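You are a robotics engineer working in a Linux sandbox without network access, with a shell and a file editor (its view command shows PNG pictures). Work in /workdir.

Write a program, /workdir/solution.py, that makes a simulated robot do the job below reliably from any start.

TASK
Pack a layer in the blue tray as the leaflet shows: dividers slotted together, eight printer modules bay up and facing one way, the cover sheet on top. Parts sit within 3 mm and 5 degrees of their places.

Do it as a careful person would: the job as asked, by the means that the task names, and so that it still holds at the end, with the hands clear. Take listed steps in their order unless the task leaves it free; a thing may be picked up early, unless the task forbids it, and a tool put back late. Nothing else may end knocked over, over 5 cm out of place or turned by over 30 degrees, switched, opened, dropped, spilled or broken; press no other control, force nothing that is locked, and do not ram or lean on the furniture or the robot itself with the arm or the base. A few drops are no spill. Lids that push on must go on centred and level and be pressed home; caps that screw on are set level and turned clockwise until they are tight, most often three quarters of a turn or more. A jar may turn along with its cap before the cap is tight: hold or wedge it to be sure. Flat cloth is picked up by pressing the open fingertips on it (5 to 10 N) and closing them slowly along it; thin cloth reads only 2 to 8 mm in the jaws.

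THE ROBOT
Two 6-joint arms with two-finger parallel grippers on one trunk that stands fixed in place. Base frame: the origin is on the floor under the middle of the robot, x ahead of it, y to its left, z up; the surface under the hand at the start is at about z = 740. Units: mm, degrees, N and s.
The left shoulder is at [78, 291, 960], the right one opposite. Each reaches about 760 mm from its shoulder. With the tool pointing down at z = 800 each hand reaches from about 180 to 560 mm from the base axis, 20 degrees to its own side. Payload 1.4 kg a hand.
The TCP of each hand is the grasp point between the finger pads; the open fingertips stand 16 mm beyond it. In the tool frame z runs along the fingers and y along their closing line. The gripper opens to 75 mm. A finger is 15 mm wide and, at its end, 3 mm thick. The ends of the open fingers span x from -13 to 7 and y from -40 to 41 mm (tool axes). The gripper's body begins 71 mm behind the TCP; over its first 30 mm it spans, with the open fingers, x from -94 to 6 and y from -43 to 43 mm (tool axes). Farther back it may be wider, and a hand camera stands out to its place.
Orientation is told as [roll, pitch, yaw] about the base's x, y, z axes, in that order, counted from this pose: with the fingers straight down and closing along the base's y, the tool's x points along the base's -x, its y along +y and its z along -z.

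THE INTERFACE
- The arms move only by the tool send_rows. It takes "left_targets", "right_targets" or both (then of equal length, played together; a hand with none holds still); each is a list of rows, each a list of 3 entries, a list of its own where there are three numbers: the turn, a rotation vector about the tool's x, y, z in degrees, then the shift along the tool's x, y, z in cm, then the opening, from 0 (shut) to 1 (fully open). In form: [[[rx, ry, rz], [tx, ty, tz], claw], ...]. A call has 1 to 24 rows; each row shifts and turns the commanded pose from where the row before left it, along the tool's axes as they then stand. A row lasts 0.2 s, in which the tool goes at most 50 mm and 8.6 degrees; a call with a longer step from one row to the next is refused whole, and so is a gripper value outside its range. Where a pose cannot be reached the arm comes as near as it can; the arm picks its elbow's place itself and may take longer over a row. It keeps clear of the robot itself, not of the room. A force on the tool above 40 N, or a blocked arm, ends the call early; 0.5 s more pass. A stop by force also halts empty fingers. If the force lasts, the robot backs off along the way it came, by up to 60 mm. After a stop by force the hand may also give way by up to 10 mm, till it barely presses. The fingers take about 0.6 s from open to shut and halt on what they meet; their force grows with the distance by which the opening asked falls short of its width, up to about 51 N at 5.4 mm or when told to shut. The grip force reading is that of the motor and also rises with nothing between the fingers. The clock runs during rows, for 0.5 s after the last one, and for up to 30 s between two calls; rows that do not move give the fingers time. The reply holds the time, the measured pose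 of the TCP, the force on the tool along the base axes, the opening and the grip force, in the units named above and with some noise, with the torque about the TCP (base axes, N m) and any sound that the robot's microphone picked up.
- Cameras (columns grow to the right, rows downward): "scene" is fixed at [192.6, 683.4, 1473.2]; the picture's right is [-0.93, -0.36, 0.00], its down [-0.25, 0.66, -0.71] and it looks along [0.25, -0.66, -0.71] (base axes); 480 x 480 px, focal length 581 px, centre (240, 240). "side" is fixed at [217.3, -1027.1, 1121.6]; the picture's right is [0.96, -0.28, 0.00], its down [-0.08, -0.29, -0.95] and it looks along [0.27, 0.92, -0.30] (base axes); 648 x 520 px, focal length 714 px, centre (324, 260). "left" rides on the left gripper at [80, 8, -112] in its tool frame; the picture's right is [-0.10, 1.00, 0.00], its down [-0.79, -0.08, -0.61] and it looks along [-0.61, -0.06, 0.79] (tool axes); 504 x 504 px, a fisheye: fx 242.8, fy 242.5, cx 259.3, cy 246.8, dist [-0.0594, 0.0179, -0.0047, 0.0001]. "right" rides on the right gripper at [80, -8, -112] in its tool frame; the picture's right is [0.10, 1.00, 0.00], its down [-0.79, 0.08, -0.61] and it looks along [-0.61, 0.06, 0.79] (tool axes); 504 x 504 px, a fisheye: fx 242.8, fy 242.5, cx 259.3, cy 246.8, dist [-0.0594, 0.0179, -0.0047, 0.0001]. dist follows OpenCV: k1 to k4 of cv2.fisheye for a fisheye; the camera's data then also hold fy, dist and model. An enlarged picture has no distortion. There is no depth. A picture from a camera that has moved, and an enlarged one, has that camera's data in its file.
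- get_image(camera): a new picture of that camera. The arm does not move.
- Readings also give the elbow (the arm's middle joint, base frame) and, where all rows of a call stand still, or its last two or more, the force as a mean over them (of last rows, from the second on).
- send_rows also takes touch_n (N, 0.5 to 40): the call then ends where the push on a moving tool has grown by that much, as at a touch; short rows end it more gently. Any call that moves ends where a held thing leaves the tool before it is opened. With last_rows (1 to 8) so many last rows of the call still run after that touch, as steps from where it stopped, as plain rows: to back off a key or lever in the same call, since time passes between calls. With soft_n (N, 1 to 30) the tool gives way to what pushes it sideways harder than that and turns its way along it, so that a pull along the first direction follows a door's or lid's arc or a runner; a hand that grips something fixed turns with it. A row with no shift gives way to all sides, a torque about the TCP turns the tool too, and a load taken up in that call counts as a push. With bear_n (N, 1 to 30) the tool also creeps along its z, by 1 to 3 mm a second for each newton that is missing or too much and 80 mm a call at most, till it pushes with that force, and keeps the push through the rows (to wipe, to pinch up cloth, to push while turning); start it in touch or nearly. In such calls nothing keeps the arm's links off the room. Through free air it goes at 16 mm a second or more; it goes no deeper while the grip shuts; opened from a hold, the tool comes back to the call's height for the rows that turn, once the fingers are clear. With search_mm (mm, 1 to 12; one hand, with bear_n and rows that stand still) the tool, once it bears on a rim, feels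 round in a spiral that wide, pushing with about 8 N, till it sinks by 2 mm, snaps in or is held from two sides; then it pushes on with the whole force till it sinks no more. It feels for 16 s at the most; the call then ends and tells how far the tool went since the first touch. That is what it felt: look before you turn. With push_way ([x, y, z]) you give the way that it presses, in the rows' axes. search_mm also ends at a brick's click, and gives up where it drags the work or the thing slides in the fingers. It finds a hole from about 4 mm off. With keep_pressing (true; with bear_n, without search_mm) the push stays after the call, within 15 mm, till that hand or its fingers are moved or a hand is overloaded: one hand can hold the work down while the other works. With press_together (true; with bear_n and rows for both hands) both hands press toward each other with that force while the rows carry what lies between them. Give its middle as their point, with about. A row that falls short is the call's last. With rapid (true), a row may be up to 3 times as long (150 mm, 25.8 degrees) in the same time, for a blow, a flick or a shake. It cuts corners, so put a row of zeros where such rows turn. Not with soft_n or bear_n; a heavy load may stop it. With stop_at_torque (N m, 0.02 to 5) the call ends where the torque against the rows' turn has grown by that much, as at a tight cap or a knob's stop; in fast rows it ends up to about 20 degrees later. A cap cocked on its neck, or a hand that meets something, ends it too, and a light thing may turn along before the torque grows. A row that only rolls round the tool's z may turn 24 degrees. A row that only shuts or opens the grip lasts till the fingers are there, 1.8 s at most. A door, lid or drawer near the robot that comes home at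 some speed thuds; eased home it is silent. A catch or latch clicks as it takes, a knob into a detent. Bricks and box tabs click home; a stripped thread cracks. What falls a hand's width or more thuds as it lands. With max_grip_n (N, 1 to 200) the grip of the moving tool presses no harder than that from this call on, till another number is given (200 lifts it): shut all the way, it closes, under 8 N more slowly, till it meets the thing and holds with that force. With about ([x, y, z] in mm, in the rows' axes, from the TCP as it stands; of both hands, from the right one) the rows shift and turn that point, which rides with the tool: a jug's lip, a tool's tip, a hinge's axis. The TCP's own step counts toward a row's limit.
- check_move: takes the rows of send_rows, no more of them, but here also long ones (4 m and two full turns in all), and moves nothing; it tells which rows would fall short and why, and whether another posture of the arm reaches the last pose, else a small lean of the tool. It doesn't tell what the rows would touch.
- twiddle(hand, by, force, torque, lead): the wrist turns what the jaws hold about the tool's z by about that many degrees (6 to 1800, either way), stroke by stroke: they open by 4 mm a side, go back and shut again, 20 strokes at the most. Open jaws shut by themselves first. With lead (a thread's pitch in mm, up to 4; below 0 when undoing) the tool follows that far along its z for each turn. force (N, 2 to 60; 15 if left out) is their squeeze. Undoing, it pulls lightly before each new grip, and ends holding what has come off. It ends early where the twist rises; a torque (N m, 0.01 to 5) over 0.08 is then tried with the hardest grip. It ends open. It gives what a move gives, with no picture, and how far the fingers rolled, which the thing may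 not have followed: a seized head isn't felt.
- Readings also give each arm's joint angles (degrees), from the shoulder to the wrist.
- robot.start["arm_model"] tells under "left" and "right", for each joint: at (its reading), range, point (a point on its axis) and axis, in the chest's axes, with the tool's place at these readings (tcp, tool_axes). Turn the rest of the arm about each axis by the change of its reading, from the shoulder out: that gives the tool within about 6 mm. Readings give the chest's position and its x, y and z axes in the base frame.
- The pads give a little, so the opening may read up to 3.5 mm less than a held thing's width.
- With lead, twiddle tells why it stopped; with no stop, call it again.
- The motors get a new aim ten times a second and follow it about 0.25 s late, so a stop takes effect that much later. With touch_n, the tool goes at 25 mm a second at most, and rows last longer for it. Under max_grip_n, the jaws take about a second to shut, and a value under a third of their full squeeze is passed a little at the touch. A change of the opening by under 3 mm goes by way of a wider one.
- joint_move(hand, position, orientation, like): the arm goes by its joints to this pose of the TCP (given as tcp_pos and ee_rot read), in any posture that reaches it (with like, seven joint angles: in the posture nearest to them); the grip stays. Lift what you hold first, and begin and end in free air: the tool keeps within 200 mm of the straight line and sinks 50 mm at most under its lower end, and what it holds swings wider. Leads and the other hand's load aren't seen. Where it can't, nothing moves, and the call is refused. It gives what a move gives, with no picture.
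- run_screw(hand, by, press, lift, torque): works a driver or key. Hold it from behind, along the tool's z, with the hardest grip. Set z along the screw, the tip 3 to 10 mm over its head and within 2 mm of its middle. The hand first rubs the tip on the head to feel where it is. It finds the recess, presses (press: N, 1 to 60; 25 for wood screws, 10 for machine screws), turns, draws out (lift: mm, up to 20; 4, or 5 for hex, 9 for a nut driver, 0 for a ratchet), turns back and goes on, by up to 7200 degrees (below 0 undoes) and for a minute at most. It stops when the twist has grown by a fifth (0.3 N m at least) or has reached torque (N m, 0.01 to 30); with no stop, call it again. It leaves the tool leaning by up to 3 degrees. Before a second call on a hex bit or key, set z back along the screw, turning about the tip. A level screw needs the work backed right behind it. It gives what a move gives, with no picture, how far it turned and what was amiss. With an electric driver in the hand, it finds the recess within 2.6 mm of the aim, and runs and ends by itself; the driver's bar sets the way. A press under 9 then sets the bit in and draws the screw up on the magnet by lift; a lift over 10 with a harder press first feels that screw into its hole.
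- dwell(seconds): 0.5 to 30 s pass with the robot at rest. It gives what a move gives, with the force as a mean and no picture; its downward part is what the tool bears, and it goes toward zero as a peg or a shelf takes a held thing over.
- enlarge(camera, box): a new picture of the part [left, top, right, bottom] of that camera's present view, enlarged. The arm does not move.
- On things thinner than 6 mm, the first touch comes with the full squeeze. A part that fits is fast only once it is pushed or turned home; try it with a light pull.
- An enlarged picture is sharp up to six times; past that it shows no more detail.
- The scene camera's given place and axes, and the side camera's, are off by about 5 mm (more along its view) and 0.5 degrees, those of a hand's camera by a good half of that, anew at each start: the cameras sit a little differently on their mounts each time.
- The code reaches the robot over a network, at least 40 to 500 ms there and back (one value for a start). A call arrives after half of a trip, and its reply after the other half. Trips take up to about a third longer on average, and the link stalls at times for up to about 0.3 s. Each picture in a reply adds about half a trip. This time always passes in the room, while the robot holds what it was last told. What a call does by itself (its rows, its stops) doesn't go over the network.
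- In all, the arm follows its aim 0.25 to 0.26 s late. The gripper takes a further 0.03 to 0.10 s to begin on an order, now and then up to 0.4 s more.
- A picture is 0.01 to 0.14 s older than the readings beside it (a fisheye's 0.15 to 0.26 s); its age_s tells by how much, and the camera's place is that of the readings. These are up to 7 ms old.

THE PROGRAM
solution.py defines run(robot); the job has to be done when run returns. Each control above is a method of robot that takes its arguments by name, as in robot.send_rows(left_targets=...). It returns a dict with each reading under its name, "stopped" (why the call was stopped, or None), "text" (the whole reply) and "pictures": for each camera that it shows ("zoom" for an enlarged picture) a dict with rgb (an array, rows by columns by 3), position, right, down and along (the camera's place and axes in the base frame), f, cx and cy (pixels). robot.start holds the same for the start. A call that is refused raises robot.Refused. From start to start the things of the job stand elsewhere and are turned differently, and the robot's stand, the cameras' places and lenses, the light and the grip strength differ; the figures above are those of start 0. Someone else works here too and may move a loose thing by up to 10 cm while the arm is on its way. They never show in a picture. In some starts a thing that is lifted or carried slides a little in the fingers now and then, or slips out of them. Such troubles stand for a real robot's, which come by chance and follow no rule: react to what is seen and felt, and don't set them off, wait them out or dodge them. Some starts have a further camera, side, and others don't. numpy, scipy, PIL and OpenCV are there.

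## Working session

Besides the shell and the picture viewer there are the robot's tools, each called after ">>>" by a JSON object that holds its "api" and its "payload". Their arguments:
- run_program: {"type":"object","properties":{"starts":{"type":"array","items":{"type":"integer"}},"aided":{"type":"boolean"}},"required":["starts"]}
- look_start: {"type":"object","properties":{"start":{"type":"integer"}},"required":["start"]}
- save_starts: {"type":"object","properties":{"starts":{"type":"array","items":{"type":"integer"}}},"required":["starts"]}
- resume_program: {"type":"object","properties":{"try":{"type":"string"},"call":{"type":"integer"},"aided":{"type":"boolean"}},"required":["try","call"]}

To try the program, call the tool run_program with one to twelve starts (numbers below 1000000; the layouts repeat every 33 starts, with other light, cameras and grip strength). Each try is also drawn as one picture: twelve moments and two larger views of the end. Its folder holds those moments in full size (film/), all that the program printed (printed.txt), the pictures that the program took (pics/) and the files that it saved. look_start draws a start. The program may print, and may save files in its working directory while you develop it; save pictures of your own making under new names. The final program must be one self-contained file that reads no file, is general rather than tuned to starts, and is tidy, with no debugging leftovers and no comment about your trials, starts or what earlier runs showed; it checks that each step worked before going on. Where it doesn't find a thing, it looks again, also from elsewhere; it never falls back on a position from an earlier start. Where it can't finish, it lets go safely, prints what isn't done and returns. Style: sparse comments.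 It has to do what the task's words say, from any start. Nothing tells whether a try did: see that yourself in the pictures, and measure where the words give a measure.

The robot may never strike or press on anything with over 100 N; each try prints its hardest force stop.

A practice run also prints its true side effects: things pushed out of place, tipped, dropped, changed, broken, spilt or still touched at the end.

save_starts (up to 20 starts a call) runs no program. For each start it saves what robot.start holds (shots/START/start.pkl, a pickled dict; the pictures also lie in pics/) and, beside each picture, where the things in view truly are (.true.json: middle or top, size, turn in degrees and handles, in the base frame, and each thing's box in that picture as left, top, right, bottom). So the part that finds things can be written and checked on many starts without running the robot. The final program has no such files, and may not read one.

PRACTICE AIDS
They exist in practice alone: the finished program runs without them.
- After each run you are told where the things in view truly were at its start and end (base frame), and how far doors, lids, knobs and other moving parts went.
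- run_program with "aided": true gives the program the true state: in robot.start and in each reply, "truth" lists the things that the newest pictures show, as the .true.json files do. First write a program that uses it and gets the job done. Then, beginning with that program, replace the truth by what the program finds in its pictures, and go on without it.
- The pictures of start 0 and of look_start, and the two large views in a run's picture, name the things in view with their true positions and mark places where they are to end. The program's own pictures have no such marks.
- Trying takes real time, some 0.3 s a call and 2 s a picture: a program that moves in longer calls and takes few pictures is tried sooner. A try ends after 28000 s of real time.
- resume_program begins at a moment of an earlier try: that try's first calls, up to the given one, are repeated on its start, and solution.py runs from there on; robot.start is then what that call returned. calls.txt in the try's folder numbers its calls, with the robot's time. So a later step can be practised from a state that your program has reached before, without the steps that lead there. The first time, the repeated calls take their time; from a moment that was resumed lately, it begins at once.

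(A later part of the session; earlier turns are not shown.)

>>> {"api": "run_program", "payload": {"starts": [315,317,320,322,323,325,329,312,298,316,324,327], "aided": true}}

```text
start 315: the program ran to its end; ended at 1315 s after 753 calls; force stops 0; side effects: none; picture: runs/034_start315/film.png
truly, at the start (base frame, mm): blue layer tray middle [488.0, -141.0, 751.0], turned -108.0 degrees; long divider middle [332.0, -190.0, 756.0], turned -95.0 degrees; short divider middle [302.0, -188.0, 756.0], turned -95.0 degrees; short divider middle [272.0, -185.0, 756.0], turned -95.0 degrees; short divider middle [242.0, -183.0, 756.0], turned -95.0 degrees; finished printer module middle [264.0, 177.0, 759.0], turned -23.0 degrees; finished printer module middle [256.0, -46.0, 756.0], turned 171.0 degrees; finished printer module middle [407.0, 229.0, 759.0], turned -16.0 degrees; finished printer module middle [274.0, 295.0, 758.0], turned 167.0 degrees; finished printer module middle [525.0, 359.0, 756.0], turned 146.0 degrees; finished printer module middle [397.0, 337.0, 756.0], turned 14.0 degrees; finished printer module middle [651.0, 216.0, 756.0], turned -117.0 degrees; finished printer module middle [546.0, 178.0, 759.0], turned -86.0 degrees; cover sheet middle [349.0, -463.0, 776.0], turned -2.0 degrees; divider rack middle [287.0, -187.0, 746.0], turned -95.0 degrees; feed card middle [410.0, 185.0, 741.0], turned -90.0 degrees
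truly, at the end (base frame, mm): blue layer tray middle [487.0, -142.0, 751.0], turned -108.0 degrees; long divider middle [487.0, -142.0, 755.0], turned -108.0 degrees; short divider middle [487.0, -142.0, 755.0], turned 162.0 degrees; short divider middle [463.0, -220.0, 755.0], turned 162.0 degrees; short divider middle [512.0, -64.0, 755.0], turned 162.0 degrees; finished printer module middle [482.0, -269.0, 760.0], turned -107.0 degrees; finished printer module middle [534.0, -113.0, 760.0], turned -108.0 degrees; finished printer module middle [509.0, -192.0, 760.0], turned -107.0 degrees; finished printer module middle [467.0, -92.0, 760.0], turned -108.0 degrees; finished printer module middle [493.0, -15.0, 760.0], turned -107.0 degrees; finished printer module middle [416.0, -248.0, 760.0], turned -107.0 degrees; finished printer module middle [558.0, -35.0, 760.0], turned -108.0 degrees; finished printer module middle [441.0, -171.0, 760.0], turned -108.0 degrees; cover sheet middle [487.0, -142.0, 777.0], turned 72.0 degrees; sheet rest middle [349.0, -463.0, 757.0], turned -2.0 degrees; network lead middle [305.0, 440.0, 743.0]
t 1315 wall 2182 troubles 4  D [0.  0.  1.3 0.3] P [0.8 1.3 1.4 0.6 1.5 0.3 0.9 0.8] C [0.]

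start 317: the program ran to its end; ended at 981 s after 629 calls; force stops 0; side effects: none; picture: runs/034_start317/film.png
truly, at the start (base frame, mm): blue layer tray middle [470.0, -111.0, 751.0], turned -90.0 degrees; long divider middle [330.0, -124.0, 756.0], turned -86.0 degrees; short divider middle [300.0, -126.0, 756.0], turned -86.0 degrees; short divider middle [270.0, -129.0, 756.0], turned -86.0 degrees; short divider middle [240.0, -131.0, 756.0], turned -86.0 degrees; finished printer module middle [311.0, 359.0, 756.0], turned -93.0 degrees; finished printer module middle [250.0, 68.0, 758.0], turned -122.0 degrees; finished printer module middle [252.0, 197.0, 760.0], turned 164.0 degrees; finished printer module middle [367.0, 134.0, 759.0], turned -89.0 degrees; finished printer module middle [601.0, 335.0, 756.0], turned 102.0 degrees; finished printer module middle [479.0, 167.0, 759.0], turned 95.0 degrees; finished printer module middle [684.0, 197.0, 756.0], turned -137.0 degrees; finished printer module middle [476.0, 283.0, 760.0], turned -60.0 degrees; cover sheet middle [439.0, -458.0, 776.0], turned 6.0 degrees; feed card middle [410.0, 185.0, 741.0], turned -90.0 degrees; network plug middle [407.0, 414.0, 747.0], turned -90.0 degrees
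truly, at the end (base frame, mm): blue layer tray middle [470.0, -111.0, 751.0], turned -90.0 degrees; long divider middle [470.0, -111.0, 755.0], turned -90.0 degrees; short divider middle [470.0, -111.0, 755.0], turned 180.0 degrees; short divider middle [470.0, -193.0, 755.0], turned 180.0 degrees; short divider middle [470.0, -29.0, 755.0], turned 180.0 degrees; finished printer module middle [436.0, -151.0, 760.0], turned -90.0 degrees; finished printer module middle [506.0, -233.0, 760.0], turned -90.0 degrees; finished printer module middle [505.0, 11.0, 760.0], turned -90.0 degrees; finished printer module middle [504.0, -150.0, 760.0], turned -90.0 degrees; finished printer module middle [434.0, -71.0, 760.0], turned -90.0 degrees; finished printer module middle [434.0, -235.0, 760.0], turned -90.0 degrees; finished printer module middle [434.0, 13.0, 760.0], turned -89.0 degrees; finished printer module middle [504.0, -70.0, 760.0], turned -91.0 degrees; cover sheet middle [470.0, -111.0, 777.0], turned 90.0 degrees; network lead middle [305.0, 440.0, 743.0]; network plug middle [407.0, 414.0, 747.0], turned -90.0 degrees
t 981 wall 1709 troubles 3  D [0. 0. 0. 0.] P [1.4 1.4 1.  2.2 1.4 1.4 1.4 1. ] C [0.]

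start 320: the program ran to its end; ended at 676 s after 381 calls; force stops 0; side effects: none; picture: runs/034_start320/film.png
truly, at the start (base frame, mm): blue layer tray middle [479.0, -150.0, 751.0], turned -78.0 degrees; long divider middle [332.0, -195.0, 756.0], turned -99.0 degrees; short divider middle [302.0, -190.0, 756.0], turned -99.0 degrees; short divider middle [272.0, -186.0, 756.0], turned -99.0 degrees; short divider middle [243.0, -181.0, 756.0], turned -99.0 degrees; finished printer module middle [295.0, 350.0, 756.0], turned -110.0 degrees; finished printer module middle [349.0, 125.0, 759.0], turned -159.0 degrees; finished printer module middle [367.0, 236.0, 759.0], turned -87.0 degrees; finished printer module middle [525.0, 96.0, 760.0], turned 93.0 degrees; finished printer module middle [481.0, 342.0, 756.0], turned 3.0 degrees; finished printer module middle [455.0, 134.0, 759.0], turned -91.0 degrees; finished printer module middle [584.0, 239.0, 760.0], turned -24.0 degrees; finished printer module middle [466.0, 225.0, 759.0], turned -170.0 degrees; cover sheet middle [358.0, -468.0, 776.0], turned 0.0 degrees; power lead middle [304.0, 550.0, 743.0]; power plug middle [404.0, 524.0, 746.0], turned -90.0 degrees
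truly, at the end (base frame, mm): blue layer tray middle [480.0, -150.0, 751.0], turned -78.0 degrees; long divider middle [479.0, -150.0, 755.0], turned 102.0 degrees; short divider middle [480.0, -150.0, 755.0], turned -168.0 degrees; short divider middle [497.0, -230.0, 755.0], turned -168.0 degrees; short divider middle [462.0, -70.0, 755.0], turned -168.0 degrees; finished printer module middle [295.0, 350.0, 756.0], turned -110.0 degrees; finished printer module middle [520.0, -183.0, 760.0], turned -79.0 degrees; finished printer module middle [485.0, -25.0, 761.0], turned -79.0 degrees; finished printer module middle [525.0, 96.0, 760.0], turned 93.0 degrees; finished printer module middle [505.0, -103.0, 760.0], turned -77.0 degrees; finished printer module middle [540.0, -262.0, 760.0], turned -77.0 degrees; finished printer module middle [584.0, 239.0, 760.0], turned -24.0 degrees; finished printer module middle [466.0, 225.0, 759.0], turned -170.0 degrees; cover sheet middle [358.0, -468.0, 776.0], turned 0.0 degrees; network lead middle [305.0, 440.0, 743.0]; sheet rest middle [358.0, -468.0, 757.0], turned 0.0 degrees
Not done (a cell is out of reach): module 4, module 5, module 6, module 7, module 8, checking the modules, checking module 1, checking module 2, checking module 3, checking module 4, checking module 5, checking module 6, checking module 7, checking module 8, the cover
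t 676 wall 1202 troubles 8  D [1.  0.  0.2 1. ] P [2.8 4.6 0.8 1.1] C []

start 322: the program ran to its end; ended at 1013 s after 623 calls; force stops 0; side effects: none; picture: runs/034_start322/film.png
truly, at the start (base frame, mm): blue layer tray middle [450.0, -280.0, 751.0], turned -90.0 degrees; long divider middle [326.0, -293.0, 756.0], turned -99.0 degrees; short divider middle [296.0, -289.0, 756.0], turned -99.0 degrees; short divider middle [267.0, -284.0, 756.0], turned -99.0 degrees; short divider middle [237.0, -279.0, 756.0], turned -99.0 degrees; finished printer module middle [285.0, 135.0, 759.0], turned 149.0 degrees; finished printer module middle [320.0, -27.0, 759.0], turned -57.0 degrees; finished printer module middle [376.0, 98.0, 759.0], turned -90.0 degrees; finished printer module middle [475.0, 190.0, 756.0], turned 103.0 degrees; finished printer module middle [464.0, 92.0, 759.0], turned -97.0 degrees; finished printer module middle [458.0, -9.0, 759.0], turned -94.0 degrees; finished printer module middle [583.0, 123.0, 760.0], turned 56.0 degrees; finished printer module middle [535.0, -50.0, 758.0], turned 72.0 degrees; cover sheet middle [343.0, -609.0, 776.0], turned -8.0 degrees; power lead middle [304.0, 400.0, 743.0]; power plug middle [404.0, 374.0, 746.0], turned -90.0 degrees
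truly, at the end (base frame, mm): blue layer tray middle [449.0, -280.0, 751.0], turned -90.0 degrees; long divider middle [450.0, -280.0, 755.0], turned -90.0 degrees; short divider middle [449.0, -280.0, 755.0], turned 180.0 degrees; short divider middle [449.0, -362.0, 755.0], turned 180.0 degrees; short divider middle [450.0, -198.0, 755.0], turned 180.0 degrees; finished printer module middle [485.0, -322.0, 760.0], turned -90.0 degrees; finished printer module middle [483.0, -403.0, 760.0], turned -90.0 degrees; finished printer module middle [489.0, -23.0, 759.0], turned -106.0 degrees; finished printer module middle [411.0, -240.0, 761.0], turned -90.0 degrees; finished printer module middle [484.0, -238.0, 760.0], turned -90.0 degrees; finished printer module middle [414.0, -404.0, 760.0], turned -90.0 degrees; finished printer module middle [486.0, -157.0, 760.0], turned -90.0 degrees; finished printer module middle [415.0, -321.0, 760.0], turned -91.0 degrees; cover sheet middle [343.0, -609.0, 776.0], turned -8.0 degrees; power lead middle [304.0, 400.0, 743.0]; power plug middle [404.0, 426.0, 746.0], turned -90.0 degrees
Not done (a cell is out of reach): module 7, module 8, checking the modules, checking module 1, checking module 2, checking module 3, checking module 4, checking module 5, checking module 6, checking module 7, checking module 8, the cover
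t 1012 wall 1865 troubles 11  D [1. 0. 0. 1.] P [1.4 1.  3.3 1.  1.  2.  1. ] C []

start 323: the program ran to its end; ended at 1257 s after 805 calls; force stops 0; side effects: none; picture: runs/034_start323/film.png
truly, at the start (base frame, mm): blue layer tray middle [480.0, -84.0, 751.0], turned 97.0 degrees; long divider middle [354.0, -108.0, 756.0], turned -86.0 degrees; short divider middle [324.0, -110.0, 756.0], turned -86.0 degrees; short divider middle [294.0, -112.0, 756.0], turned -86.0 degrees; short divider middle [264.0, -114.0, 756.0], turned -86.0 degrees; finished printer module middle [329.0, 295.0, 759.0], turned 12.0 degrees; finished printer module middle [239.0, 159.0, 760.0], turned 152.0 degrees; finished printer module middle [269.0, 395.0, 756.0], turned -157.0 degrees; finished printer module middle [367.0, 184.0, 759.0], turned -89.0 degrees; finished printer module middle [471.0, 267.0, 759.0], turned 13.0 degrees; finished printer module middle [517.0, 147.0, 758.0], turned -80.0 degrees; finished printer module middle [601.0, 335.0, 758.0], turned 55.0 degrees; finished printer module middle [705.0, 238.0, 756.0], turned -166.0 degrees; cover sheet middle [425.0, -401.0, 776.0], turned 0.0 degrees; divider rack middle [309.0, -111.0, 746.0], turned -86.0 degrees; network lead middle [305.0, 490.0, 743.0]
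truly, at the end (base frame, mm): blue layer tray middle [480.0, -85.0, 751.0], turned 98.0 degrees; long divider middle [480.0, -85.0, 755.0], turned -82.0 degrees; short divider middle [480.0, -85.0, 755.0], turned -172.0 degrees; short divider middle [491.0, -166.0, 755.0], turned -172.0 degrees; short divider middle [470.0, -3.0, 755.0], turned -172.0 degrees; finished printer module middle [461.0, -213.0, 760.0], turned -81.0 degrees; finished printer module middle [525.0, -118.0, 760.0], turned -80.0 degrees; finished printer module middle [499.0, 42.0, 760.0], turned -83.0 degrees; finished printer module middle [533.0, -204.0, 760.0], turned -80.0 degrees; finished printer module middle [450.0, -130.0, 760.0], turned -83.0 degrees; finished printer module middle [508.0, -40.0, 760.0], turned -83.0 degrees; finished printer module middle [440.0, -47.0, 760.0], turned -83.0 degrees; finished printer module middle [429.0, 33.0, 760.0], turned -82.0 degrees; cover sheet middle [480.0, -83.0, 777.0], turned 97.0 degrees; network lead middle [305.0, 490.0, 743.0]; network plug middle [407.0, 464.0, 747.0], turned -90.0 degrees
t 1256 wall 2302 troubles 7  D [0.  0.  0.5 1.6] P [2.  5.4 1.5 2.4 1.1 1.1 2.3 1.3] C [2.]

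start 325: the program ran to its end; ended at 1239 s after 684 calls; force stops 0; side effects: none; picture: runs/034_start325/film.png
truly, at the start (base frame, mm): blue layer tray middle [550.0, -178.0, 751.0], turned -91.0 degrees; long divider middle [420.0, -159.0, 756.0], turned -89.0 degrees; short divider middle [390.0, -159.0, 756.0], turned -89.0 degrees; short divider middle [360.0, -160.0, 756.0], turned -89.0 degrees; short divider middle [330.0, -161.0, 756.0], turned -89.0 degrees; finished printer module middle [350.0, 247.0, 758.0], turned -87.0 degrees; finished printer module middle [351.0, 50.0, 760.0], turned -155.0 degrees; finished printer module middle [463.0, 306.0, 756.0], turned -177.0 degrees; finished printer module middle [655.0, 79.0, 759.0], turned 113.0 degrees; finished printer module middle [551.0, 182.0, 759.0], turned -94.0 degrees; finished printer module middle [494.0, 53.0, 759.0], turned -32.0 degrees; finished printer module middle [697.0, 262.0, 756.0], turned 178.0 degrees; finished printer module middle [565.0, 290.0, 756.0], turned 164.0 degrees; cover sheet middle [467.0, -491.0, 776.0], turned 0.0 degrees; divider rack middle [375.0, -160.0, 746.0], turned -89.0 degrees; feed card middle [506.0, 131.0, 741.0], turned -90.0 degrees
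truly, at the end (base frame, mm): blue layer tray middle [550.0, -178.0, 751.0], turned -91.0 degrees; long divider middle [550.0, -178.0, 755.0], turned -91.0 degrees; short divider middle [550.0, -178.0, 755.0], turned 179.0 degrees; short divider middle [549.0, -260.0, 755.0], turned 179.0 degrees; short divider middle [550.0, -96.0, 755.0], turned 179.0 degrees; finished printer module middle [585.0, -138.0, 760.0], turned -91.0 degrees; finished printer module middle [584.0, -220.0, 760.0], turned -90.0 degrees; finished printer module middle [513.0, -300.0, 760.0], turned -90.0 degrees; finished printer module middle [518.0, -55.0, 760.0], turned -91.0 degrees; finished printer module middle [586.0, -57.0, 760.0], turned -92.0 degrees; finished printer module middle [583.0, -301.0, 760.0], turned -91.0 degrees; finished printer module middle [516.0, -137.0, 760.0], turned -90.0 degrees; finished printer module middle [514.0, -219.0, 760.0], turned -91.0 degrees; cover sheet middle [550.0, -178.0, 777.0], turned 90.0 degrees; network lead middle [405.0, 390.0, 743.0]; sheet rest middle [467.0, -491.0, 757.0], turned 0.0 degrees
t 1238 wall 2008 troubles 4  D [0.  0.  0.4 1.4] P [0.8 0.5 0.4 1.  1.8 0.6 0.7 0.7] C [0.]

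start 329: the program ran to its end; ended at 622 s after 413 calls; force stops 0; side effects: none; picture: runs/034_start329/film.png
truly, at the start (base frame, mm): blue layer tray middle [518.0, -78.0, 751.0], turned -96.0 degrees; long divider middle [378.0, -62.0, 756.0], turned -92.0 degrees; short divider middle [348.0, -61.0, 756.0], turned -92.0 degrees; short divider middle [318.0, -60.0, 756.0], turned -92.0 degrees; short divider middle [288.0, -59.0, 756.0], turned -92.0 degrees; finished printer module middle [399.0, 178.0, 759.0], turned -23.0 degrees; finished printer module middle [520.0, 188.0, 759.0], turned 166.0 degrees; finished printer module middle [417.0, 286.0, 759.0], turned -87.0 degrees; finished printer module middle [624.0, 263.0, 760.0], turned -3.0 degrees; finished printer module middle [505.0, 286.0, 759.0], turned -94.0 degrees; finished printer module middle [449.0, 400.0, 756.0], turned 93.0 degrees; finished printer module middle [546.0, 413.0, 756.0], turned 104.0 degrees; finished printer module middle [303.0, 68.0, 756.0], turned 80.0 degrees; cover sheet middle [445.0, -387.0, 776.0], turned -2.0 degrees; divider rack middle [333.0, -60.0, 746.0], turned -92.0 degrees; feed card middle [460.0, 235.0, 741.0], turned -90.0 degrees
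truly, at the end (base frame, mm): blue layer tray middle [517.0, -78.0, 751.0], turned -96.0 degrees; long divider middle [517.0, -79.0, 755.0], turned -96.0 degrees; short divider middle [518.0, -79.0, 755.0], turned 174.0 degrees; short divider middle [508.0, -160.0, 755.0], turned 173.0 degrees; short divider middle [527.0, 3.0, 755.0], turned 174.0 degrees; finished printer module middle [539.0, -205.0, 760.0], turned -97.0 degrees; finished printer module middle [520.0, 188.0, 759.0], turned 166.0 degrees; finished printer module middle [417.0, 286.0, 759.0], turned -87.0 degrees; finished printer module middle [624.0, 263.0, 760.0], turned -3.0 degrees; finished printer module middle [545.0, -122.0, 760.0], turned -97.0 degrees; finished printer module middle [449.0, 400.0, 756.0], turned 93.0 degrees; finished printer module middle [546.0, 413.0, 756.0], turned 104.0 degrees; finished printer module middle [303.0, 68.0, 756.0], turned 80.0 degrees; cover sheet middle [445.0, -387.0, 776.0], turned -2.0 degrees; network lead middle [355.0, 490.0, 743.0]; sheet rest middle [445.0, -387.0, 757.0], turned -2.0 degrees
Not done (a cell is out of reach): module 2, module 3, module 4, module 5, module 6, module 7, module 8, checking the modules, checking module 1, checking module 2, checking module 3, checking module 4, checking module 5, checking module 6, checking module 7, checking module 8, the cover
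t 621 wall 1154 troubles 9  D [1.  1.4 0.5 1.3] P [1.1 2.4] C []

start 312: the program ran to its end; ended at 751 s after 507 calls; force stops 0; side effects: none; picture: runs/034_start312/film.png
truly, at the start (base frame, mm): blue layer tray middle [581.0, -266.0, 751.0], turned -91.0 degrees; long divider middle [422.0, -257.0, 756.0], turned -91.0 degrees; short divider middle [392.0, -257.0, 756.0], turned -91.0 degrees; short divider middle [362.0, -256.0, 756.0], turned -91.0 degrees; short divider middle [332.0, -256.0, 756.0], turned -91.0 degrees; finished printer module middle [366.0, 72.0, 759.0], turned -116.0 degrees; finished printer module middle [356.0, -99.0, 756.0], turned 32.0 degrees; finished printer module middle [459.0, 138.0, 759.0], turned -86.0 degrees; finished printer module middle [462.0, 36.0, 759.0], turned -88.0 degrees; finished printer module middle [586.0, 147.0, 759.0], turned 76.0 degrees; finished printer module middle [559.0, 8.0, 759.0], turned -54.0 degrees; finished printer module middle [753.0, 37.0, 756.0], turned 55.0 degrees; finished printer module middle [746.0, 207.0, 756.0], turned 96.0 degrees; cover sheet middle [483.0, -549.0, 776.0], turned -4.0 degrees; divider rack middle [377.0, -256.0, 746.0], turned -91.0 degrees; power lead middle [404.0, 450.0, 743.0]
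truly, at the end (base frame, mm): blue layer tray middle [564.0, -268.0, 751.0], turned -91.0 degrees; long divider middle [564.0, -268.0, 755.0], turned -91.0 degrees; short divider middle [564.0, -268.0, 755.0], turned 179.0 degrees; short divider middle [563.0, -350.0, 755.0], turned 179.0 degrees; short divider middle [566.0, -186.0, 755.0], turned 179.0 degrees; finished printer module middle [528.0, -393.0, 760.0], turned -91.0 degrees; finished printer module middle [597.0, -392.0, 760.0], turned -91.0 degrees; finished printer module middle [601.0, -145.0, 760.0], turned -90.0 degrees; finished printer module middle [600.0, -229.0, 760.0], turned -91.0 degrees; finished printer module middle [586.0, 147.0, 759.0], turned 76.0 degrees; finished printer module middle [599.0, -310.0, 760.0], turned -90.0 degrees; finished printer module middle [753.0, 37.0, 756.0], turned 55.0 degrees; finished printer module middle [746.0, 207.0, 756.0], turned 96.0 degrees; cover sheet middle [483.0, -549.0, 776.0], turned -4.0 degrees; power lead middle [404.0, 450.0, 743.0]; network lead middle [405.0, 340.0, 743.0]
Not done (a cell is out of reach): module 5, module 6, module 7, module 8, checking the modules, checking module 1, checking module 2, checking module 3, checking module 4, checking module 5, checking module 6, checking module 7, checking module 8, the cover
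t 751 wall 1411 troubles 8  D [0.  0.  0.4 0.6] P [2.9 0.4 0.6 1.4 0.8] C []

start 298: the program ran to its end; ended at 1130 s after 766 calls; force stops 0; side effects: none; picture: runs/034_start298/film.png
truly, at the start (base frame, mm): blue layer tray middle [484.0, -73.0, 751.0], turned -97.0 degrees; long divider middle [353.0, -131.0, 756.0], turned -90.0 degrees; short divider middle [323.0, -131.0, 756.0], turned -90.0 degrees; short divider middle [293.0, -132.0, 756.0], turned -90.0 degrees; short divider middle [263.0, -132.0, 756.0], turned -90.0 degrees; finished printer module middle [322.0, 250.0, 758.0], turned -2.0 degrees; finished printer module middle [275.0, 97.0, 756.0], turned 30.0 degrees; finished printer module middle [306.0, 364.0, 758.0], turned 107.0 degrees; finished printer module middle [441.0, 228.0, 759.0], turned -88.0 degrees; finished printer module middle [413.0, 338.0, 759.0], turned -96.0 degrees; finished printer module middle [529.0, 229.0, 759.0], turned -90.0 degrees; finished printer module middle [633.0, 356.0, 760.0], turned -103.0 degrees; finished printer module middle [711.0, 169.0, 756.0], turned 173.0 degrees; cover sheet middle [394.0, -410.0, 776.0], turned -8.0 degrees; divider rack middle [308.0, -132.0, 746.0], turned -90.0 degrees; network lead middle [305.0, 490.0, 743.0]
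truly, at the end (base frame, mm): blue layer tray middle [484.0, -71.0, 751.0], turned -97.0 degrees; long divider middle [484.0, -71.0, 755.0], turned -97.0 degrees; short divider middle [484.0, -71.0, 755.0], turned 173.0 degrees; short divider middle [474.0, -152.0, 755.0], turned 173.0 degrees; short divider middle [495.0, 11.0, 755.0], turned 173.0 degrees; finished printer module middle [514.0, -117.0, 760.0], turned -97.0 degrees; finished printer module middle [502.0, -199.0, 760.0], turned -97.0 degrees; finished printer module middle [444.0, -108.0, 760.0], turned -96.0 degrees; finished printer module middle [524.0, -35.0, 760.0], turned -97.0 degrees; finished printer module middle [432.0, -190.0, 760.0], turned -97.0 degrees; finished printer module middle [534.0, 46.0, 760.0], turned -98.0 degrees; finished printer module middle [454.0, -26.0, 760.0], turned -98.0 degrees; finished printer module middle [464.0, 55.0, 760.0], turned -98.0 degrees; cover sheet middle [484.0, -71.0, 777.0], turned 83.0 degrees; network lead middle [305.0, 490.0, 743.0]; sheet rest middle [394.0, -410.0, 757.0], turned -8.0 degrees
t 1130 wall 2012 troubles 7  D [0.  0.  0.4 1.2] P [1.1 2.4 0.6 0.5 2.6 0.9 0.3 0.4] C [0.]

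start 316: the program ran to its end; ended at 2009 s after 1042 calls; force stops 0; side effects: none; picture: runs/034_start316/film.png
truly, at the start (base frame, mm): blue layer tray middle [504.0, -300.0, 751.0], turned -85.0 degrees; long divider middle [390.0, -280.0, 756.0], turned -90.0 degrees; short divider middle [360.0, -280.0, 756.0], turned -90.0 degrees; short divider middle [330.0, -280.0, 756.0], turned -90.0 degrees; short divider middle [300.0, -280.0, 756.0], turned -90.0 degrees; finished printer module middle [308.0, 85.0, 759.0], turned 100.0 degrees; finished printer module middle [304.0, -155.0, 756.0], turned 101.0 degrees; finished printer module middle [568.0, 141.0, 760.0], turned -33.0 degrees; finished printer module middle [365.0, -34.0, 759.0], turned 114.0 degrees; finished printer module middle [511.0, -1.0, 759.0], turned -9.0 degrees; finished printer module middle [346.0, 199.0, 756.0], turned -171.0 degrees; finished printer module middle [759.0, 57.0, 756.0], turned 127.0 degrees; finished printer module middle [621.0, -23.0, 760.0], turned -158.0 degrees; cover sheet middle [448.0, -608.0, 776.0], turned 8.0 degrees; power lead middle [354.0, 400.0, 743.0]; divider rack middle [345.0, -280.0, 746.0], turned -90.0 degrees
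truly, at the end (base frame, mm): blue layer tray middle [504.0, -299.0, 751.0], turned -85.0 degrees; long divider middle [504.0, -300.0, 755.0], turned 95.0 degrees; short divider middle [504.0, -299.0, 755.0], turned 5.0 degrees; short divider middle [511.0, -381.0, 755.0], turned -175.0 degrees; short divider middle [498.0, -218.0, 755.0], turned -175.0 degrees; finished printer module middle [534.0, -255.0, 760.0], turned -86.0 degrees; finished printer module middle [543.0, -337.0, 760.0], turned -85.0 degrees; finished printer module middle [473.0, -342.0, 760.0], turned -85.0 degrees; finished printer module middle [529.0, -174.0, 760.0], turned -85.0 degrees; finished printer module middle [549.0, -419.0, 760.0], turned -84.0 degrees; finished printer module middle [478.0, -424.0, 760.0], turned -85.0 degrees; finished printer module middle [759.0, 57.0, 756.0], turned 127.0 degrees; finished printer module middle [621.0, -23.0, 760.0], turned -158.0 degrees; cover sheet middle [448.0, -608.0, 776.0], turned 8.0 degrees; power lead middle [354.0, 400.0, 743.0]; power plug middle [454.0, 426.0, 746.0], turned -90.0 degrees
CRASH  + 24]})
  File "solution.py", line 13, in call
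    if _DEV['clock'] > _DEV['cap'] or _time.time() - _DEV['t0'] > _DEV['cap'] * 2.1: raise RuntimeError('dev cap')
                                                                                     ^^^^^^^^^^^^^^^^^^^^^^^^^^^^^
RuntimeError: dev cap

t 2008 wall 3475 troubles 12  D [1.  0.  0.3 1.3] P [1.3 0.6 0.9 1.  0.8 1.9] C []

start 324: the program ran to its end; ended at 1138 s after 680 calls; force stops 0; side effects: none; picture: runs/034_start324/film.png
truly, at the start (base frame, mm): blue layer tray middle [529.0, -292.0, 751.0], turned -97.0 degrees; long divider middle [362.0, -327.0, 756.0], turned -90.0 degrees; short divider middle [332.0, -327.0, 756.0], turned -90.0 degrees; short divider middle [302.0, -327.0, 756.0], turned -90.0 degrees; short divider middle [272.0, -327.0, 756.0], turned -90.0 degrees; finished printer module middle [302.0, 15.0, 759.0], turned 157.0 degrees; finished printer module middle [316.0, -85.0, 760.0], turned 53.0 degrees; finished printer module middle [375.0, 134.0, 758.0], turned -112.0 degrees; finished printer module middle [417.0, -38.0, 759.0], turned -85.0 degrees; finished printer module middle [496.0, 71.0, 759.0], turned -89.0 degrees; finished printer module middle [504.0, -31.0, 759.0], turned -86.0 degrees; finished printer module middle [758.0, 32.0, 756.0], turned -51.0 degrees; finished printer module middle [582.0, 12.0, 759.0], turned 101.0 degrees; cover sheet middle [436.0, -625.0, 776.0], turned -10.0 degrees; divider rack middle [317.0, -327.0, 746.0], turned -90.0 degrees; feed card middle [455.0, 17.0, 741.0], turned -85.0 degrees
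truly, at the end (base frame, mm): blue layer tray middle [529.0, -292.0, 751.0], turned -97.0 degrees; long divider middle [528.0, -292.0, 755.0], turned -98.0 degrees; short divider middle [528.0, -292.0, 755.0], turned -7.0 degrees; short divider middle [518.0, -373.0, 755.0], turned -8.0 degrees; short divider middle [539.0, -211.0, 755.0], turned -7.0 degrees; finished printer module middle [477.0, -409.0, 760.0], turned -97.0 degrees; finished printer module middle [580.0, -174.0, 760.0], turned -98.0 degrees; finished printer module middle [488.0, -326.0, 760.0], turned -98.0 degrees; finished printer module middle [548.0, -418.0, 760.0], turned -98.0 degrees; finished printer module middle [569.0, -255.0, 760.0], turned -97.0 degrees; finished printer module middle [558.0, -337.0, 760.0], turned -98.0 degrees; finished printer module middle [510.0, -166.0, 760.0], turned -98.0 degrees; finished printer module middle [499.0, -247.0, 760.0], turned -98.0 degrees; cover sheet middle [528.0, -292.0, 777.0], turned 82.0 degrees; power lead middle [354.0, 400.0, 743.0]; divider rack middle [318.0, -327.0, 746.0], turned -90.0 degrees
t 1138 wall 1927 troubles 4  D [1.  1.  0.5 0.6] P [1.5 0.7 2.4 0.5 0.8 0.5 0.5 0.6] C [1.]

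start 327: the program ran to its end; ended at 1263 s after 792 calls; force stops 0; side effects: none; picture: runs/034_start327/film.png
truly, at the start (base frame, mm): blue layer tray middle [560.0, -128.0, 751.0], turned -87.0 degrees; long divider middle [446.0, -137.0, 756.0], turned -92.0 degrees; short divider middle [416.0, -136.0, 756.0], turned -92.0 degrees; short divider middle [386.0, -135.0, 756.0], turned -92.0 degrees; short divider middle [356.0, -134.0, 756.0], turned -92.0 degrees; finished printer module middle [342.0, 311.0, 758.0], turned -11.0 degrees; finished printer module middle [350.0, 204.0, 758.0], turned -156.0 degrees; finished printer module middle [658.0, 125.0, 759.0], turned -103.0 degrees; finished printer module middle [379.0, 17.0, 756.0], turned -159.0 degrees; finished printer module middle [477.0, 166.0, 759.0], turned 89.0 degrees; finished printer module middle [555.0, 134.0, 759.0], turned -91.0 degrees; finished printer module middle [712.0, 355.0, 756.0], turned -47.0 degrees; finished printer module middle [766.0, 171.0, 756.0], turned -36.0 degrees; cover sheet middle [493.0, -405.0, 776.0], turned -1.0 degrees; divider rack middle [401.0, -136.0, 746.0], turned -92.0 degrees; feed card middle [510.0, 185.0, 741.0], turned -90.0 degrees
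truly, at the end (base frame, mm): blue layer tray middle [545.0, -133.0, 751.0], turned -88.0 degrees; long divider middle [545.0, -133.0, 755.0], turned -88.0 degrees; short divider middle [545.0, -133.0, 755.0], turned -178.0 degrees; short divider middle [549.0, -215.0, 755.0], turned -178.0 degrees; short divider middle [542.0, -51.0, 755.0], turned -178.0 degrees; finished printer module middle [582.0, -173.0, 760.0], turned -88.0 degrees; finished printer module middle [585.0, -254.0, 760.0], turned -88.0 degrees; finished printer module middle [512.0, -176.0, 760.0], turned -88.0 degrees; finished printer module middle [575.0, -9.0, 760.0], turned -87.0 degrees; finished printer module middle [515.0, -258.0, 760.0], turned -87.0 degrees; finished printer module middle [577.0, -90.0, 760.0], turned -88.0 degrees; finished printer module middle [507.0, -93.0, 760.0], turned -89.0 degrees; finished printer module middle [503.0, -11.0, 760.0], turned -87.0 degrees; cover sheet middle [544.0, -132.0, 777.0], turned 92.0 degrees; network lead middle [405.0, 440.0, 743.0]; power lead middle [404.0, 550.0, 743.0]
t 1263 wall 2225 troubles 5  D [0.  0.  1.1 0.1] P [0.6 1.  1.  0.7 1.1 1.7 1.6 2.7] C [1.4]
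```

```bash
cd /workdir; for s in 315 317 320 322 323 325 329 312 298 316 324 327; do echo "== $s"; grep -hE "TROUBLE|FORCED|SOUND|STOPPED" runs/034_start$s/log.txt | cut -c1-150; done; cat lg tr
```

```text
== 315
[237 401] FORCED MODULE right [290.4  154.38 792.82]
[237 406] STOPPED forced drop
[237 406] TROUBLE fill_cell (0,) the right arm was stopped: forced drop
[272 466] FORCED MODULE right [294.03 154.84 842.64]
[272 468] STOPPED forced drop
[272 468] TROUBLE fill_cell (0,) the right arm was stopped: forced drop
[421 737] FORCED MODULE right [392.32 -30.83 835.42]
[421 740] STOPPED forced drop
[421 740] TROUBLE fill_cell (4,) the right arm was stopped: forced drop
[714 1238] FORCED COVER right [ 350.77 -450.93  841.08]
[714 1242] STOPPED forced drop
[714 1242] TROUBLE place_cover () the right arm was stopped: forced drop
== 317
[423 659] FORCED MODULE left [577.74 389.52 821.08]
[423 661] STOPPED forced drop
[423 661] TROUBLE fill_cell (6,) the left arm was stopped: forced drop
[508 800] FORCED MODULE left [356.06  14.46 836.99]
[508 802] STOPPED forced drop
[508 802] TROUBLE fill_cell (7,) the left arm was stopped: forced drop
[583 903] FORCED COVER right [ 452.41 -432.22  841.07]
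[583 906] STOPPED forced drop
[583 906] TROUBLE place_cover () the right arm was stopped: forced drop
== 320
[361 638] FORCED MODULE left [466.66  10.22 837.26]
[361 643] STOPPED forced drop
[361 643] TROUBLE fill_cell (3,) the left arm was stopped: forced drop
[380 669] TROUBLE fill_cell (3,) a cell is out of reach
[380 669] TROUBLE fill_cell (3,) a cell is out of reach
[380 669] TROUBLE fill_cell (3,) a cell is out of reach
[380 669] TROUBLE fill_cell (3,) a cell is out of reach
[380 669] TROUBLE fill_cell (3,) a cell is out of reach
[380 669] TROUBLE fill_cell (3,) a cell is out of reach
[380 669] TROUBLE fill_cell (3,) a cell is out of reach
== 322
[240 375] FORCED MODULE right [373.84  64.12 840.84]
[240 378] STOPPED forced drop
[240 378] TROUBLE fill_cell (0,) the right arm was stopped: forced drop
[367 584] TROUBLE fill_cell (2,) the fingers do not get down to a module
[455 723] FORCED MODULE right [584.54 -86.27 840.98]
[455 726] STOPPED forced drop
[455 726] TROUBLE fill_cell (4,) the right arm was stopped: forced drop
[609 986] FORCED MODULE right [ 408.73 -207.95  834.19]
[609 990] STOPPED forced drop
[609 990] TROUBLE fill_cell (6,) the right arm was stopped: forced drop
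[622 1007] TROUBLE fill_cell (6,) a cell is out of reach
[622 1007] TROUBLE fill_cell (6,) a cell is out of reach
[622 1007] TROUBLE fill_cell (6,) a cell is out of reach
[622 1007] TROUBLE fill_cell (6,) a cell is out of reach
[622 1007] TROUBLE fill_cell (6,) a cell is out of reach
[622 1007] TROUBLE fill_cell (6,) a cell is out of reach
[622 1007] TROUBLE fill_cell (6,) a cell is out of reach
== 323
[342 477] FORCED MODULE right [241.13 174.37 855.22]
[342 479] STOPPED forced drop
[342 479] TROUBLE fill_cell (1,) the right arm was stopped: forced drop
[455 645] FORCED MODULE right [296.31 264.56 836.58]
[455 650] STOPPED forced drop
[455 650] TROUBLE fill_cell (4,) the right arm was stopped: forced drop
[533 834] TROUBLE fill_cell (4,) the fingers do not get down to a module
[547 856] TROUBLE fill_cell (4,) the fingers do not get down to a module
[563 880] FORCED MODULE right [ 466.48 -166.29  851.85]
[563 883] STOPPED forced drop
[563 883] TROUBLE fill_cell (4,) the right arm was stopped: forced drop
[592 922] TROUBLE fill_cell (4,) a module was missed
[713 1110] STOPPED clock: 1110.0
[713 1110] TROUBLE fill_cell (7,) the left arm was stopped: stopped in row 7 (left hand): the held thing left the tool; the commanded pose is now the 
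== 325
[284 500] TROUBLE fill_cell (1,) a module has to be taken anew
[322 563] FORCED MODULE left [334.04 216.81 793.45]
[322 567] STOPPED forced drop
[322 567] TROUBLE fill_cell (2,) the left arm was stopped: forced drop
[442 773] TROUBLE fill_cell (4,) a module was not where it had been
[602 1096] TROUBLE fill_cell (7,) a module has to be taken anew
== 329
[253 380] FORCED MODULE right [364.7  176.58 797.26]
[253 384] STOPPED forced drop
[253 384] TROUBLE fill_cell (0,) the right arm was stopped: forced drop
[318 479] FORCED MODULE left [486.01 319.98 794.03]
[318 483] STOPPED forced drop
[318 483] TROUBLE fill_cell (1,) the left arm was stopped: forced drop
[387 583] FORCED MODULE right [528.67 -95.39 832.81]
[387 587] STOPPED forced drop
[387 587] TROUBLE fill_cell (1,) the right arm was stopped: forced drop
[411 613] TROUBLE fill_cell (1,) a cell is out of reach
[411 613] TROUBLE fill_cell (1,) a cell is out of reach
[411 613] TROUBLE fill_cell (1,) a cell is out of reach
[411 613] TROUBLE fill_cell (1,) a cell is out of reach
[411 613] TROUBLE fill_cell (1,) a cell is out of reach
[411 613] TROUBLE fill_cell (1,) a cell is out of reach
== 312
[461 666] FORCED MODULE right [364.14 109.19 844.9 ]
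[461 671] STOPPED forced drop
[461 671] TROUBLE fill_cell (4,) the right arm was stopped: forced drop
[505 740] TROUBLE fill_cell (4,) a cell is out of reach
[505 740] TROUBLE fill_cell (4,) a cell is out of reach
[505 740] TROUBLE fill_cell (4,) a cell is out of reach
[505 740] TROUBLE fill_cell (4,) a cell is out of reach
[505 740] TROUBLE fill_cell (4,) a cell is out of reach
[505 740] TROUBLE fill_cell (4,) a cell is out of reach
[505 740] TROUBLE fill_cell (4,) a cell is out of reach
== 298
[333 483] TROUBLE fill_cell (2,) a module has to be taken anew
[348 493] TROUBLE fill_cell (2,) a module was not where it had been
[388 551] FORCED MODULE left [522.53 257.85 834.33]
[388 553] STOPPED forced drop
[388 553] TROUBLE fill_cell (3,) the left arm was stopped: forced drop
[438 614] FORCED MODULE left [417.32 304.79 788.68]
[438 618] STOPPED forced drop
[438 618] TROUBLE fill_cell (4,) the left arm was stopped: forced drop
[477 675] FORCED MODULE left [415.19 305.76 828.22]
[477 677] STOPPED forced drop
[477 677] TROUBLE fill_cell (4,) the left arm was stopped: forced drop
[635 923] STOPPED clock: 923.2
[635 923] TROUBLE fill_cell (7,) the left arm was stopped: stopped in row 7 (left hand): the held thing left the tool; the commanded pose is now the m
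[723 1056] FORCED COVER right [ 394.27 -428.85  839.81]
[723 1058] STOPPED forced drop
[723 1058] TROUBLE place_cover () the right arm was stopped: forced drop
== 316
[375 677] FORCED MODULE right [349.86 -45.73 838.83]
[375 682] STOPPED forced drop
[375 682] TROUBLE fill_cell (1,) the right arm was stopped: forced drop
[416 758] TROUBLE fill_cell (1,) the fingers do not get down to a module
[525 974] TROUBLE fill_cell (1,) a module was not where it had been
[551 1024] TROUBLE fill_cell (1,) a module was not where it had been
[603 1134] TROUBLE fill_cell (1,) a module was not where it had been
[615 1157] FORCED MODULE right [ 288.1  -160.37  836.43]
[615 1163] STOPPED forced drop
[615 1163] TROUBLE fill_cell (1,) the right arm was stopped: forced drop
[745 1422] TROUBLE fill_cell (2,) a module was not where it had been
[766 1463] TROUBLE fill_cell (2,) a module was not where it had been
[813 1558] TROUBLE fill_cell (2,) a module was not where it had been
[848 1627] TROUBLE fill_cell (3,) a module needs another grip
[898 1717] TROUBLE fill_cell (4,) a module was not where it had been
[977 1878] FORCED MODULE right [372.91  20.55 838.84]
[977 1883] STOPPED forced drop
[977 1883] TROUBLE fill_cell (5,) the right arm was stopped: forced drop
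== 324
[345 559] FORCED MODULE right [ 300.45 -112.74  847.05]
[345 566] STOPPED forced drop
[345 566] TROUBLE fill_cell (3,) the right arm was stopped: forced drop
[415 680] FORCED MODULE right [293.03   1.21 839.99]
[415 685] STOPPED forced drop
[415 685] TROUBLE fill_cell (4,) the right arm was stopped: forced drop
[550 918] FORCED MODULE left [713.36  57.98 827.67]
[550 921] STOPPED forced drop
[550 921] TROUBLE fill_cell (7,) the left arm was stopped: forced drop
[639 1061] FORCED COVER right [ 439.55 -620.33  839.37]
[639 1064] STOPPED forced drop
[639 1064] TROUBLE place_cover () the right arm was stopped: forced drop
== 327
[298 474] TROUBLE fill_cell (0,) a module was not where it had been
[311 501] FORCED MODULE left [334.51  91.53 829.01]
[311 505] STOPPED forced drop
[311 505] TROUBLE fill_cell (0,) the left arm was stopped: forced drop
[378 604] FORCED MODULE left [363.55 318.15 834.45]
[378 606] STOPPED forced drop
[378 606] TROUBLE fill_cell (1,) the left arm was stopped: forced drop
[455 730] FORCED MODULE left [448.61   3.46 831.  ]
[455 733] STOPPED forced drop
[455 733] TROUBLE fill_cell (2,) the left arm was stopped: forced drop
[754 1194] FORCED COVER right [ 508.67 -384.25  842.61]
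[754 1197] STOPPED forced drop
[754 1197] TROUBLE place_cover () the right arm was stopped: forced drop
#!/bin/bash
# lg run start from-pattern [n]
grep -v '^      [A-Z]' runs/0$1_start$2/log.txt | grep -v '] look ' | grep -v nudge | sed -n "/$3/,\$p" | sed 's/  */ /g; s/\[ /[/g; s/ \]/]/g' | cut -c1-${W:-170} | head -${4:-60}
#!/bin/bash
# tr run start call-from call-to
awk -v a=$3 -v b=$4 '/^\[[0-9]+ /{n=substr($1,2)+0} n>=a && n<=b' runs/0$1_start$2/log.txt | grep -v '^      [A-Z]' | grep -v '] look ' | grep -v '^left_\|^right_\|^chest\|^right joints\|^left joints' | sed 's/  */ /g; s/\[ /[/g; s/ \]/]/g' | cut -c1-${W:-210}
```

```bash
cd /workdir; echo 320; W=200 ./tr 34 320 358 381 | grep -v nudge | head -40; echo 322;  W=200 ./tr 34 322 605 623 | grep -v nudge| head -30; echo 329; W=200 ./tr 34 329 385 412 | grep -v nudge| head -40; echo 312; W=200 ./tr 34 312 461 506 | grep -v nudge| head -60
```

```text
320
[359 638] held [-33.17 -9.12 9.32] [0.04 0.01 -0.21 0.09 0.1 0.02] [0.67 0.67 0.56]
[361 638] FORCED MODULE left [466.66 10.22 837.26]
[361 643] STOPPED forced drop
[361 643] TROUBLE fill_cell (3,) the left arm was stopped: forced drop
[364 647] vantage left 360 58 143.91
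[367 650] lift 0.52
[367 650] candidate [532.72 104.63] True 0.95 20.82 vs truth [7.72 8.63 0.16] yaw 1.4 tilt 21
[368 650] lift 0.11
[368 650] candidate [471.73 232.59] True 0.93 0.54 vs truth [5.73 7.59 -1.66] yaw 0.9 tilt 0
[369 650] lift 1.65
[369 650] candidate [589.03 249.1] True 0.72 23.31 vs truth [5.03 10.1 0.65] yaw 1.4 tilt 23
[372 650] candidate [494.4 -11.58] True 0.69 0.17 vs truth [9.4 13.42 -1.03] yaw 1.2 tilt 6
[373 650] lift 3.13
[373 650] candidate [533.73 107.72] False 0.66 22.68 vs truth [8.73 11.72 1.4] yaw 1.7 tilt 21
[373 650] vantage left 360 58 163.44
[376 663] lift 0.63
[376 663] candidate [297.01 353.79] True 0.95 0.07 vs truth [2.01 3.79 1.04] yaw 1.1 tilt 0
[376 663] overlook left 68.68 183.83 [-27.34 48.15 67.3 46.61 2.34 82.42]
[380 669] TROUBLE fill_cell (3,) a cell is out of reach
[380 669] TROUBLE fill_cell (3,) a cell is out of reach
[380 669] TROUBLE fill_cell (3,) a cell is out of reach
[380 669] TROUBLE fill_cell (3,) a cell is out of reach
[380 669] TROUBLE fill_cell (3,) a cell is out of reach
[380 669] TROUBLE fill_cell (3,) a cell is out of reach
[380 669] TROUBLE fill_cell (3,) a cell is out of reach
322
[607 986] held [-33.16 -10.14 7.69] [-0.07 -0.38 0.15 0.26 0.32 0.25] [0.89 0.93 0.95]
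[609 986] FORCED MODULE right [408.73 -207.95 834.19]
[609 990] STOPPED forced drop
[609 990] TROUBLE fill_cell (6,) the right arm was stopped: forced drop
[612 994] vantage right 360 58 -170.6
[615 996] lift -0.6
[615 996] candidate [502.06 -22.12] True 0.96 0.59 vs truth [13.06 0.88 -1.64] yaw 0.4 tilt 0
[618 996] candidate [422.09 -235.86] True 0.67 0.08 vs truth [11.09 4.14 -1.05] yaw 0.3 tilt 4
[618 996] overlook right 70.23 190.39 [2.73 35.09 88.83 51.61 5.41 -22.28]
[622 1007] TROUBLE fill_cell (6,) a cell is out of reach
[622 1007] TROUBLE fill_cell (6,) a cell is out of reach
[622 1007] TROUBLE fill_cell (6,) a cell is out of reach
[622 1007] TROUBLE fill_cell (6,) a cell is out of reach
[622 1007] TROUBLE fill_cell (6,) a cell is out of reach
[622 1007] TROUBLE fill_cell (6,) a cell is out of reach
[622 1007] TROUBLE fill_cell (6,) a cell is out of reach
329
[385 583] held [-33.21 -8.63 7.69] [-0.13 -0.24 0.13 0.21 0.16 0.13] [0.98 0.78 0.7]
[387 583] FORCED MODULE right [528.67 -95.39 832.81]
[387 587] STOPPED forced drop
[387 587] TROUBLE fill_cell (1,) the right arm was stopped: forced drop
[390 591] vantage right 360 58 -160.65
[393 593] lift 3.53
[393 593] candidate [303.36 63.74] True 0.89 0.91 vs truth [0.36 -4.26 1.45] yaw -0.7 tilt 0
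[396 593] candidate [544.02 -128.93] True 0.9 0.11 vs truth [-0.98 -6.93 -0.01] yaw 0.1 tilt 0
[397 593] lift -2.27
[397 593] candidate [519.31 181.18] True 0.91 0.61 vs truth [-0.69 -6.82 -1.62] yaw -0.6 tilt 0
[398 593] candidate [756.11 -369.26] False 0.0 0.0 vs truth [217.11 -164.26 -4.] yaw 82.0 tilt 0
[399 593] candidate [768.11 -324.26] False 0.0 0.0 vs truth [229.11 -119.26 -4.] yaw 82.0 tilt 0
[399 593] vantage left 360 58 163.44
[402 604] lift 1.84
[402 604] candidate [452.14 400.02] True 0.98 0.69 vs truth [3.14 0.02 1.39] yaw -0.6 tilt 0
[403 604] lift 1.67
[403 604] candidate [549.64 410.67] True 0.97 0.63 vs truth [3.64 -2.33 1.37] yaw -0.9 tilt 0
[404 604] lift 0.41
[404 604] candidate [418.06 286.48] True 0.96 1.93 vs truth [1.06 0.48 -1.24] yaw -0.8 tilt 0
[405 604] lift 2.78
[405 604] candidate [624.77 259.93] True 0.7 20.42 vs truth [0.77 -3.07 0.41] yaw -0.7 tilt 21
[406 604] bay 0.52512574
[406 604] bay 0.52512574
[406 604] lift 1.99
[406 604] candidate [549.49 410.55] False 0.92 0.97 vs truth [3.49 -2.45 1.56] yaw -1.0 tilt 0
[407 604] lift 2.11
[407 604] candidate [452.19 400.] False 0.94 0.72 vs truth [3.19 -0. 1.45] yaw -0.7 tilt 0
[407 604] overlook right 66.79 184.02 [11.87 61.24 40.68 63.61 6.01 -34.53]
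[411 613] TROUBLE fill_cell (1,) a cell is out of reach
[411 613] TROUBLE fill_cell (1,) a cell is out of reach
[411 613] TROUBLE fill_cell (1,) a cell is out of reach
[411 613] TROUBLE fill_cell (1,) a cell is out of reach
[411 613] TROUBLE fill_cell (1,) a cell is out of reach
[411 613] TROUBLE fill_cell (1,) a cell is out of reach
312
[461 666] FORCED MODULE right [364.14 109.19 844.9]
[461 671] STOPPED forced drop
[461 671] TROUBLE fill_cell (4,) the right arm was stopped: forced drop
[464 675] vantage right 360 58 168.8
[469 676] candidate [525.03 -393.87] True 0.97 0.09 vs truth [-2.97 -0.87 0.] yaw 0.1 tilt 0
[469 676] vantage left 360 58 163.44
[472 682] lift -0.51
[472 682] candidate [583.94 148.43] True 0.98 0.74 vs truth [-2.06 1.43 -1.64] yaw 0.1 tilt 0
[473 682] bay 0.34249276
[473 682] lift -0.36
[473 682] candidate [584.08 148.38] False 0.97 0.87 vs truth [-1.92 1.38 -1.63] yaw -0.0 tilt 0
[474 682] bay 0.45880872
[474 682] lift 3.61
[474 682] candidate [750.04 37.83] True 0.96 0.76 vs truth [-2.96 0.83 1.37] yaw -0.1 tilt 0
[475 682] candidate [574. 470.5] False 0.0 0.0 vs truth [-172. 263.5 0.] yaw -66.0 tilt 0
[475 682] vantage left 360 50 165.96
[478 692] bay 0.49224755
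[478 692] bay 0.4701658
[478 692] lift 4.76
[478 692] candidate [747.9 37.93] False 0.87 1.31 vs truth [-5.1 0.93 1.34] yaw 0.1 tilt 0
[479 692] lift 1.87
[479 692] candidate [583.23 147.65] False 0.93 0.5 vs truth [-2.77 0.65 -1.7] yaw 0.3 tilt 0
[479 692] vantage right 360 58 -138.37
[482 700] candidate [334.5 -226.5] False 0.0 0.0 vs truth [-193.5 166.5 -4.] yaw -14.0 tilt 0
[483 700] candidate [334.5 -276.] False 0.0 0.0 vs truth [-193.5 117. -4.] yaw 8.5 tilt 0
[483 700] vantage left 360 66 167.2
[486 709] candidate [430. 491.5] False 0.0 0.0 vs truth [-156. 344.5 -3.] yaw -76.0 tilt 0
[487 709] candidate [382. 490.] False 0.0 0.0 vs truth [-204. 343. -3.] yaw -76.0 tilt 0
[488 709] candidate [431.5 538.] False 0.0 0.0 vs truth [-154.5 391. -3.] yaw -76.0 tilt 0
[489 709] candidate [364. 539.5] False 0.0 0.0 vs truth [-222. 392.5 -3.] yaw -76.0 tilt 0
[489 709] vantage left 360 50 -174.9
[492 719] lift 3.66
[492 719] candidate [746.72 38.4] False 0.84 0.54 vs truth [-6.28 1.4 1.29] yaw 0.0 tilt 0
[493 719] candidate [729.5 410.] False 0.0 0.0 vs truth [-16.5 203. 0.] yaw 84.0 tilt 0
[494 719] lift 1.42
[494 719] candidate [582.94 147.2] False 0.94 0.51 vs truth [-3.06 0.2 -1.71] yaw 0.0 tilt 0
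[495 719] candidate [804.5 353.] False 0.0 0.0 vs truth [58.5 146. 0.] yaw 84.0 tilt 0
[496 719] candidate [449. 491.] False 0.0 0.0 vs truth [-137. 344. -3.] yaw -76.0 tilt 0
[497 719] candidate [446. 539.] False 0.0 0.0 vs truth [-140. 392. -3.] yaw -76.0 tilt 0
[497 719] vantage left 400 50 151.03
[500 732] lift 1.18
[500 732] candidate [746.19 208.53] True 0.98 0.53 vs truth [0.19 1.53 1.32] yaw -0.1 tilt 0
[501 732] bay 0.21466064
[501 732] lift 1.28
[501 732] candidate [746.33 208.72] False 0.93 0.62 vs truth [0.33 1.72 1.36] yaw 0.2 tilt 0
[501 732] overlook right 70.19 200.72 [-3.41 46.03 67.26 56.89 -1.15 55.85]
[505 740] TROUBLE fill_cell (4,) a cell is out of reach
[505 740] TROUBLE fill_cell (4,) a cell is out of reach
[505 740] TROUBLE fill_cell (4,) a cell is out of reach
[505 740] TROUBLE fill_cell (4,) a cell is out of reach
[505 740] TROUBLE fill_cell (4,) a cell is out of reach
[505 740] TROUBLE fill_cell (4,) a cell is out of reach
[505 740] TROUBLE fill_cell (4,) a cell is out of reach
```

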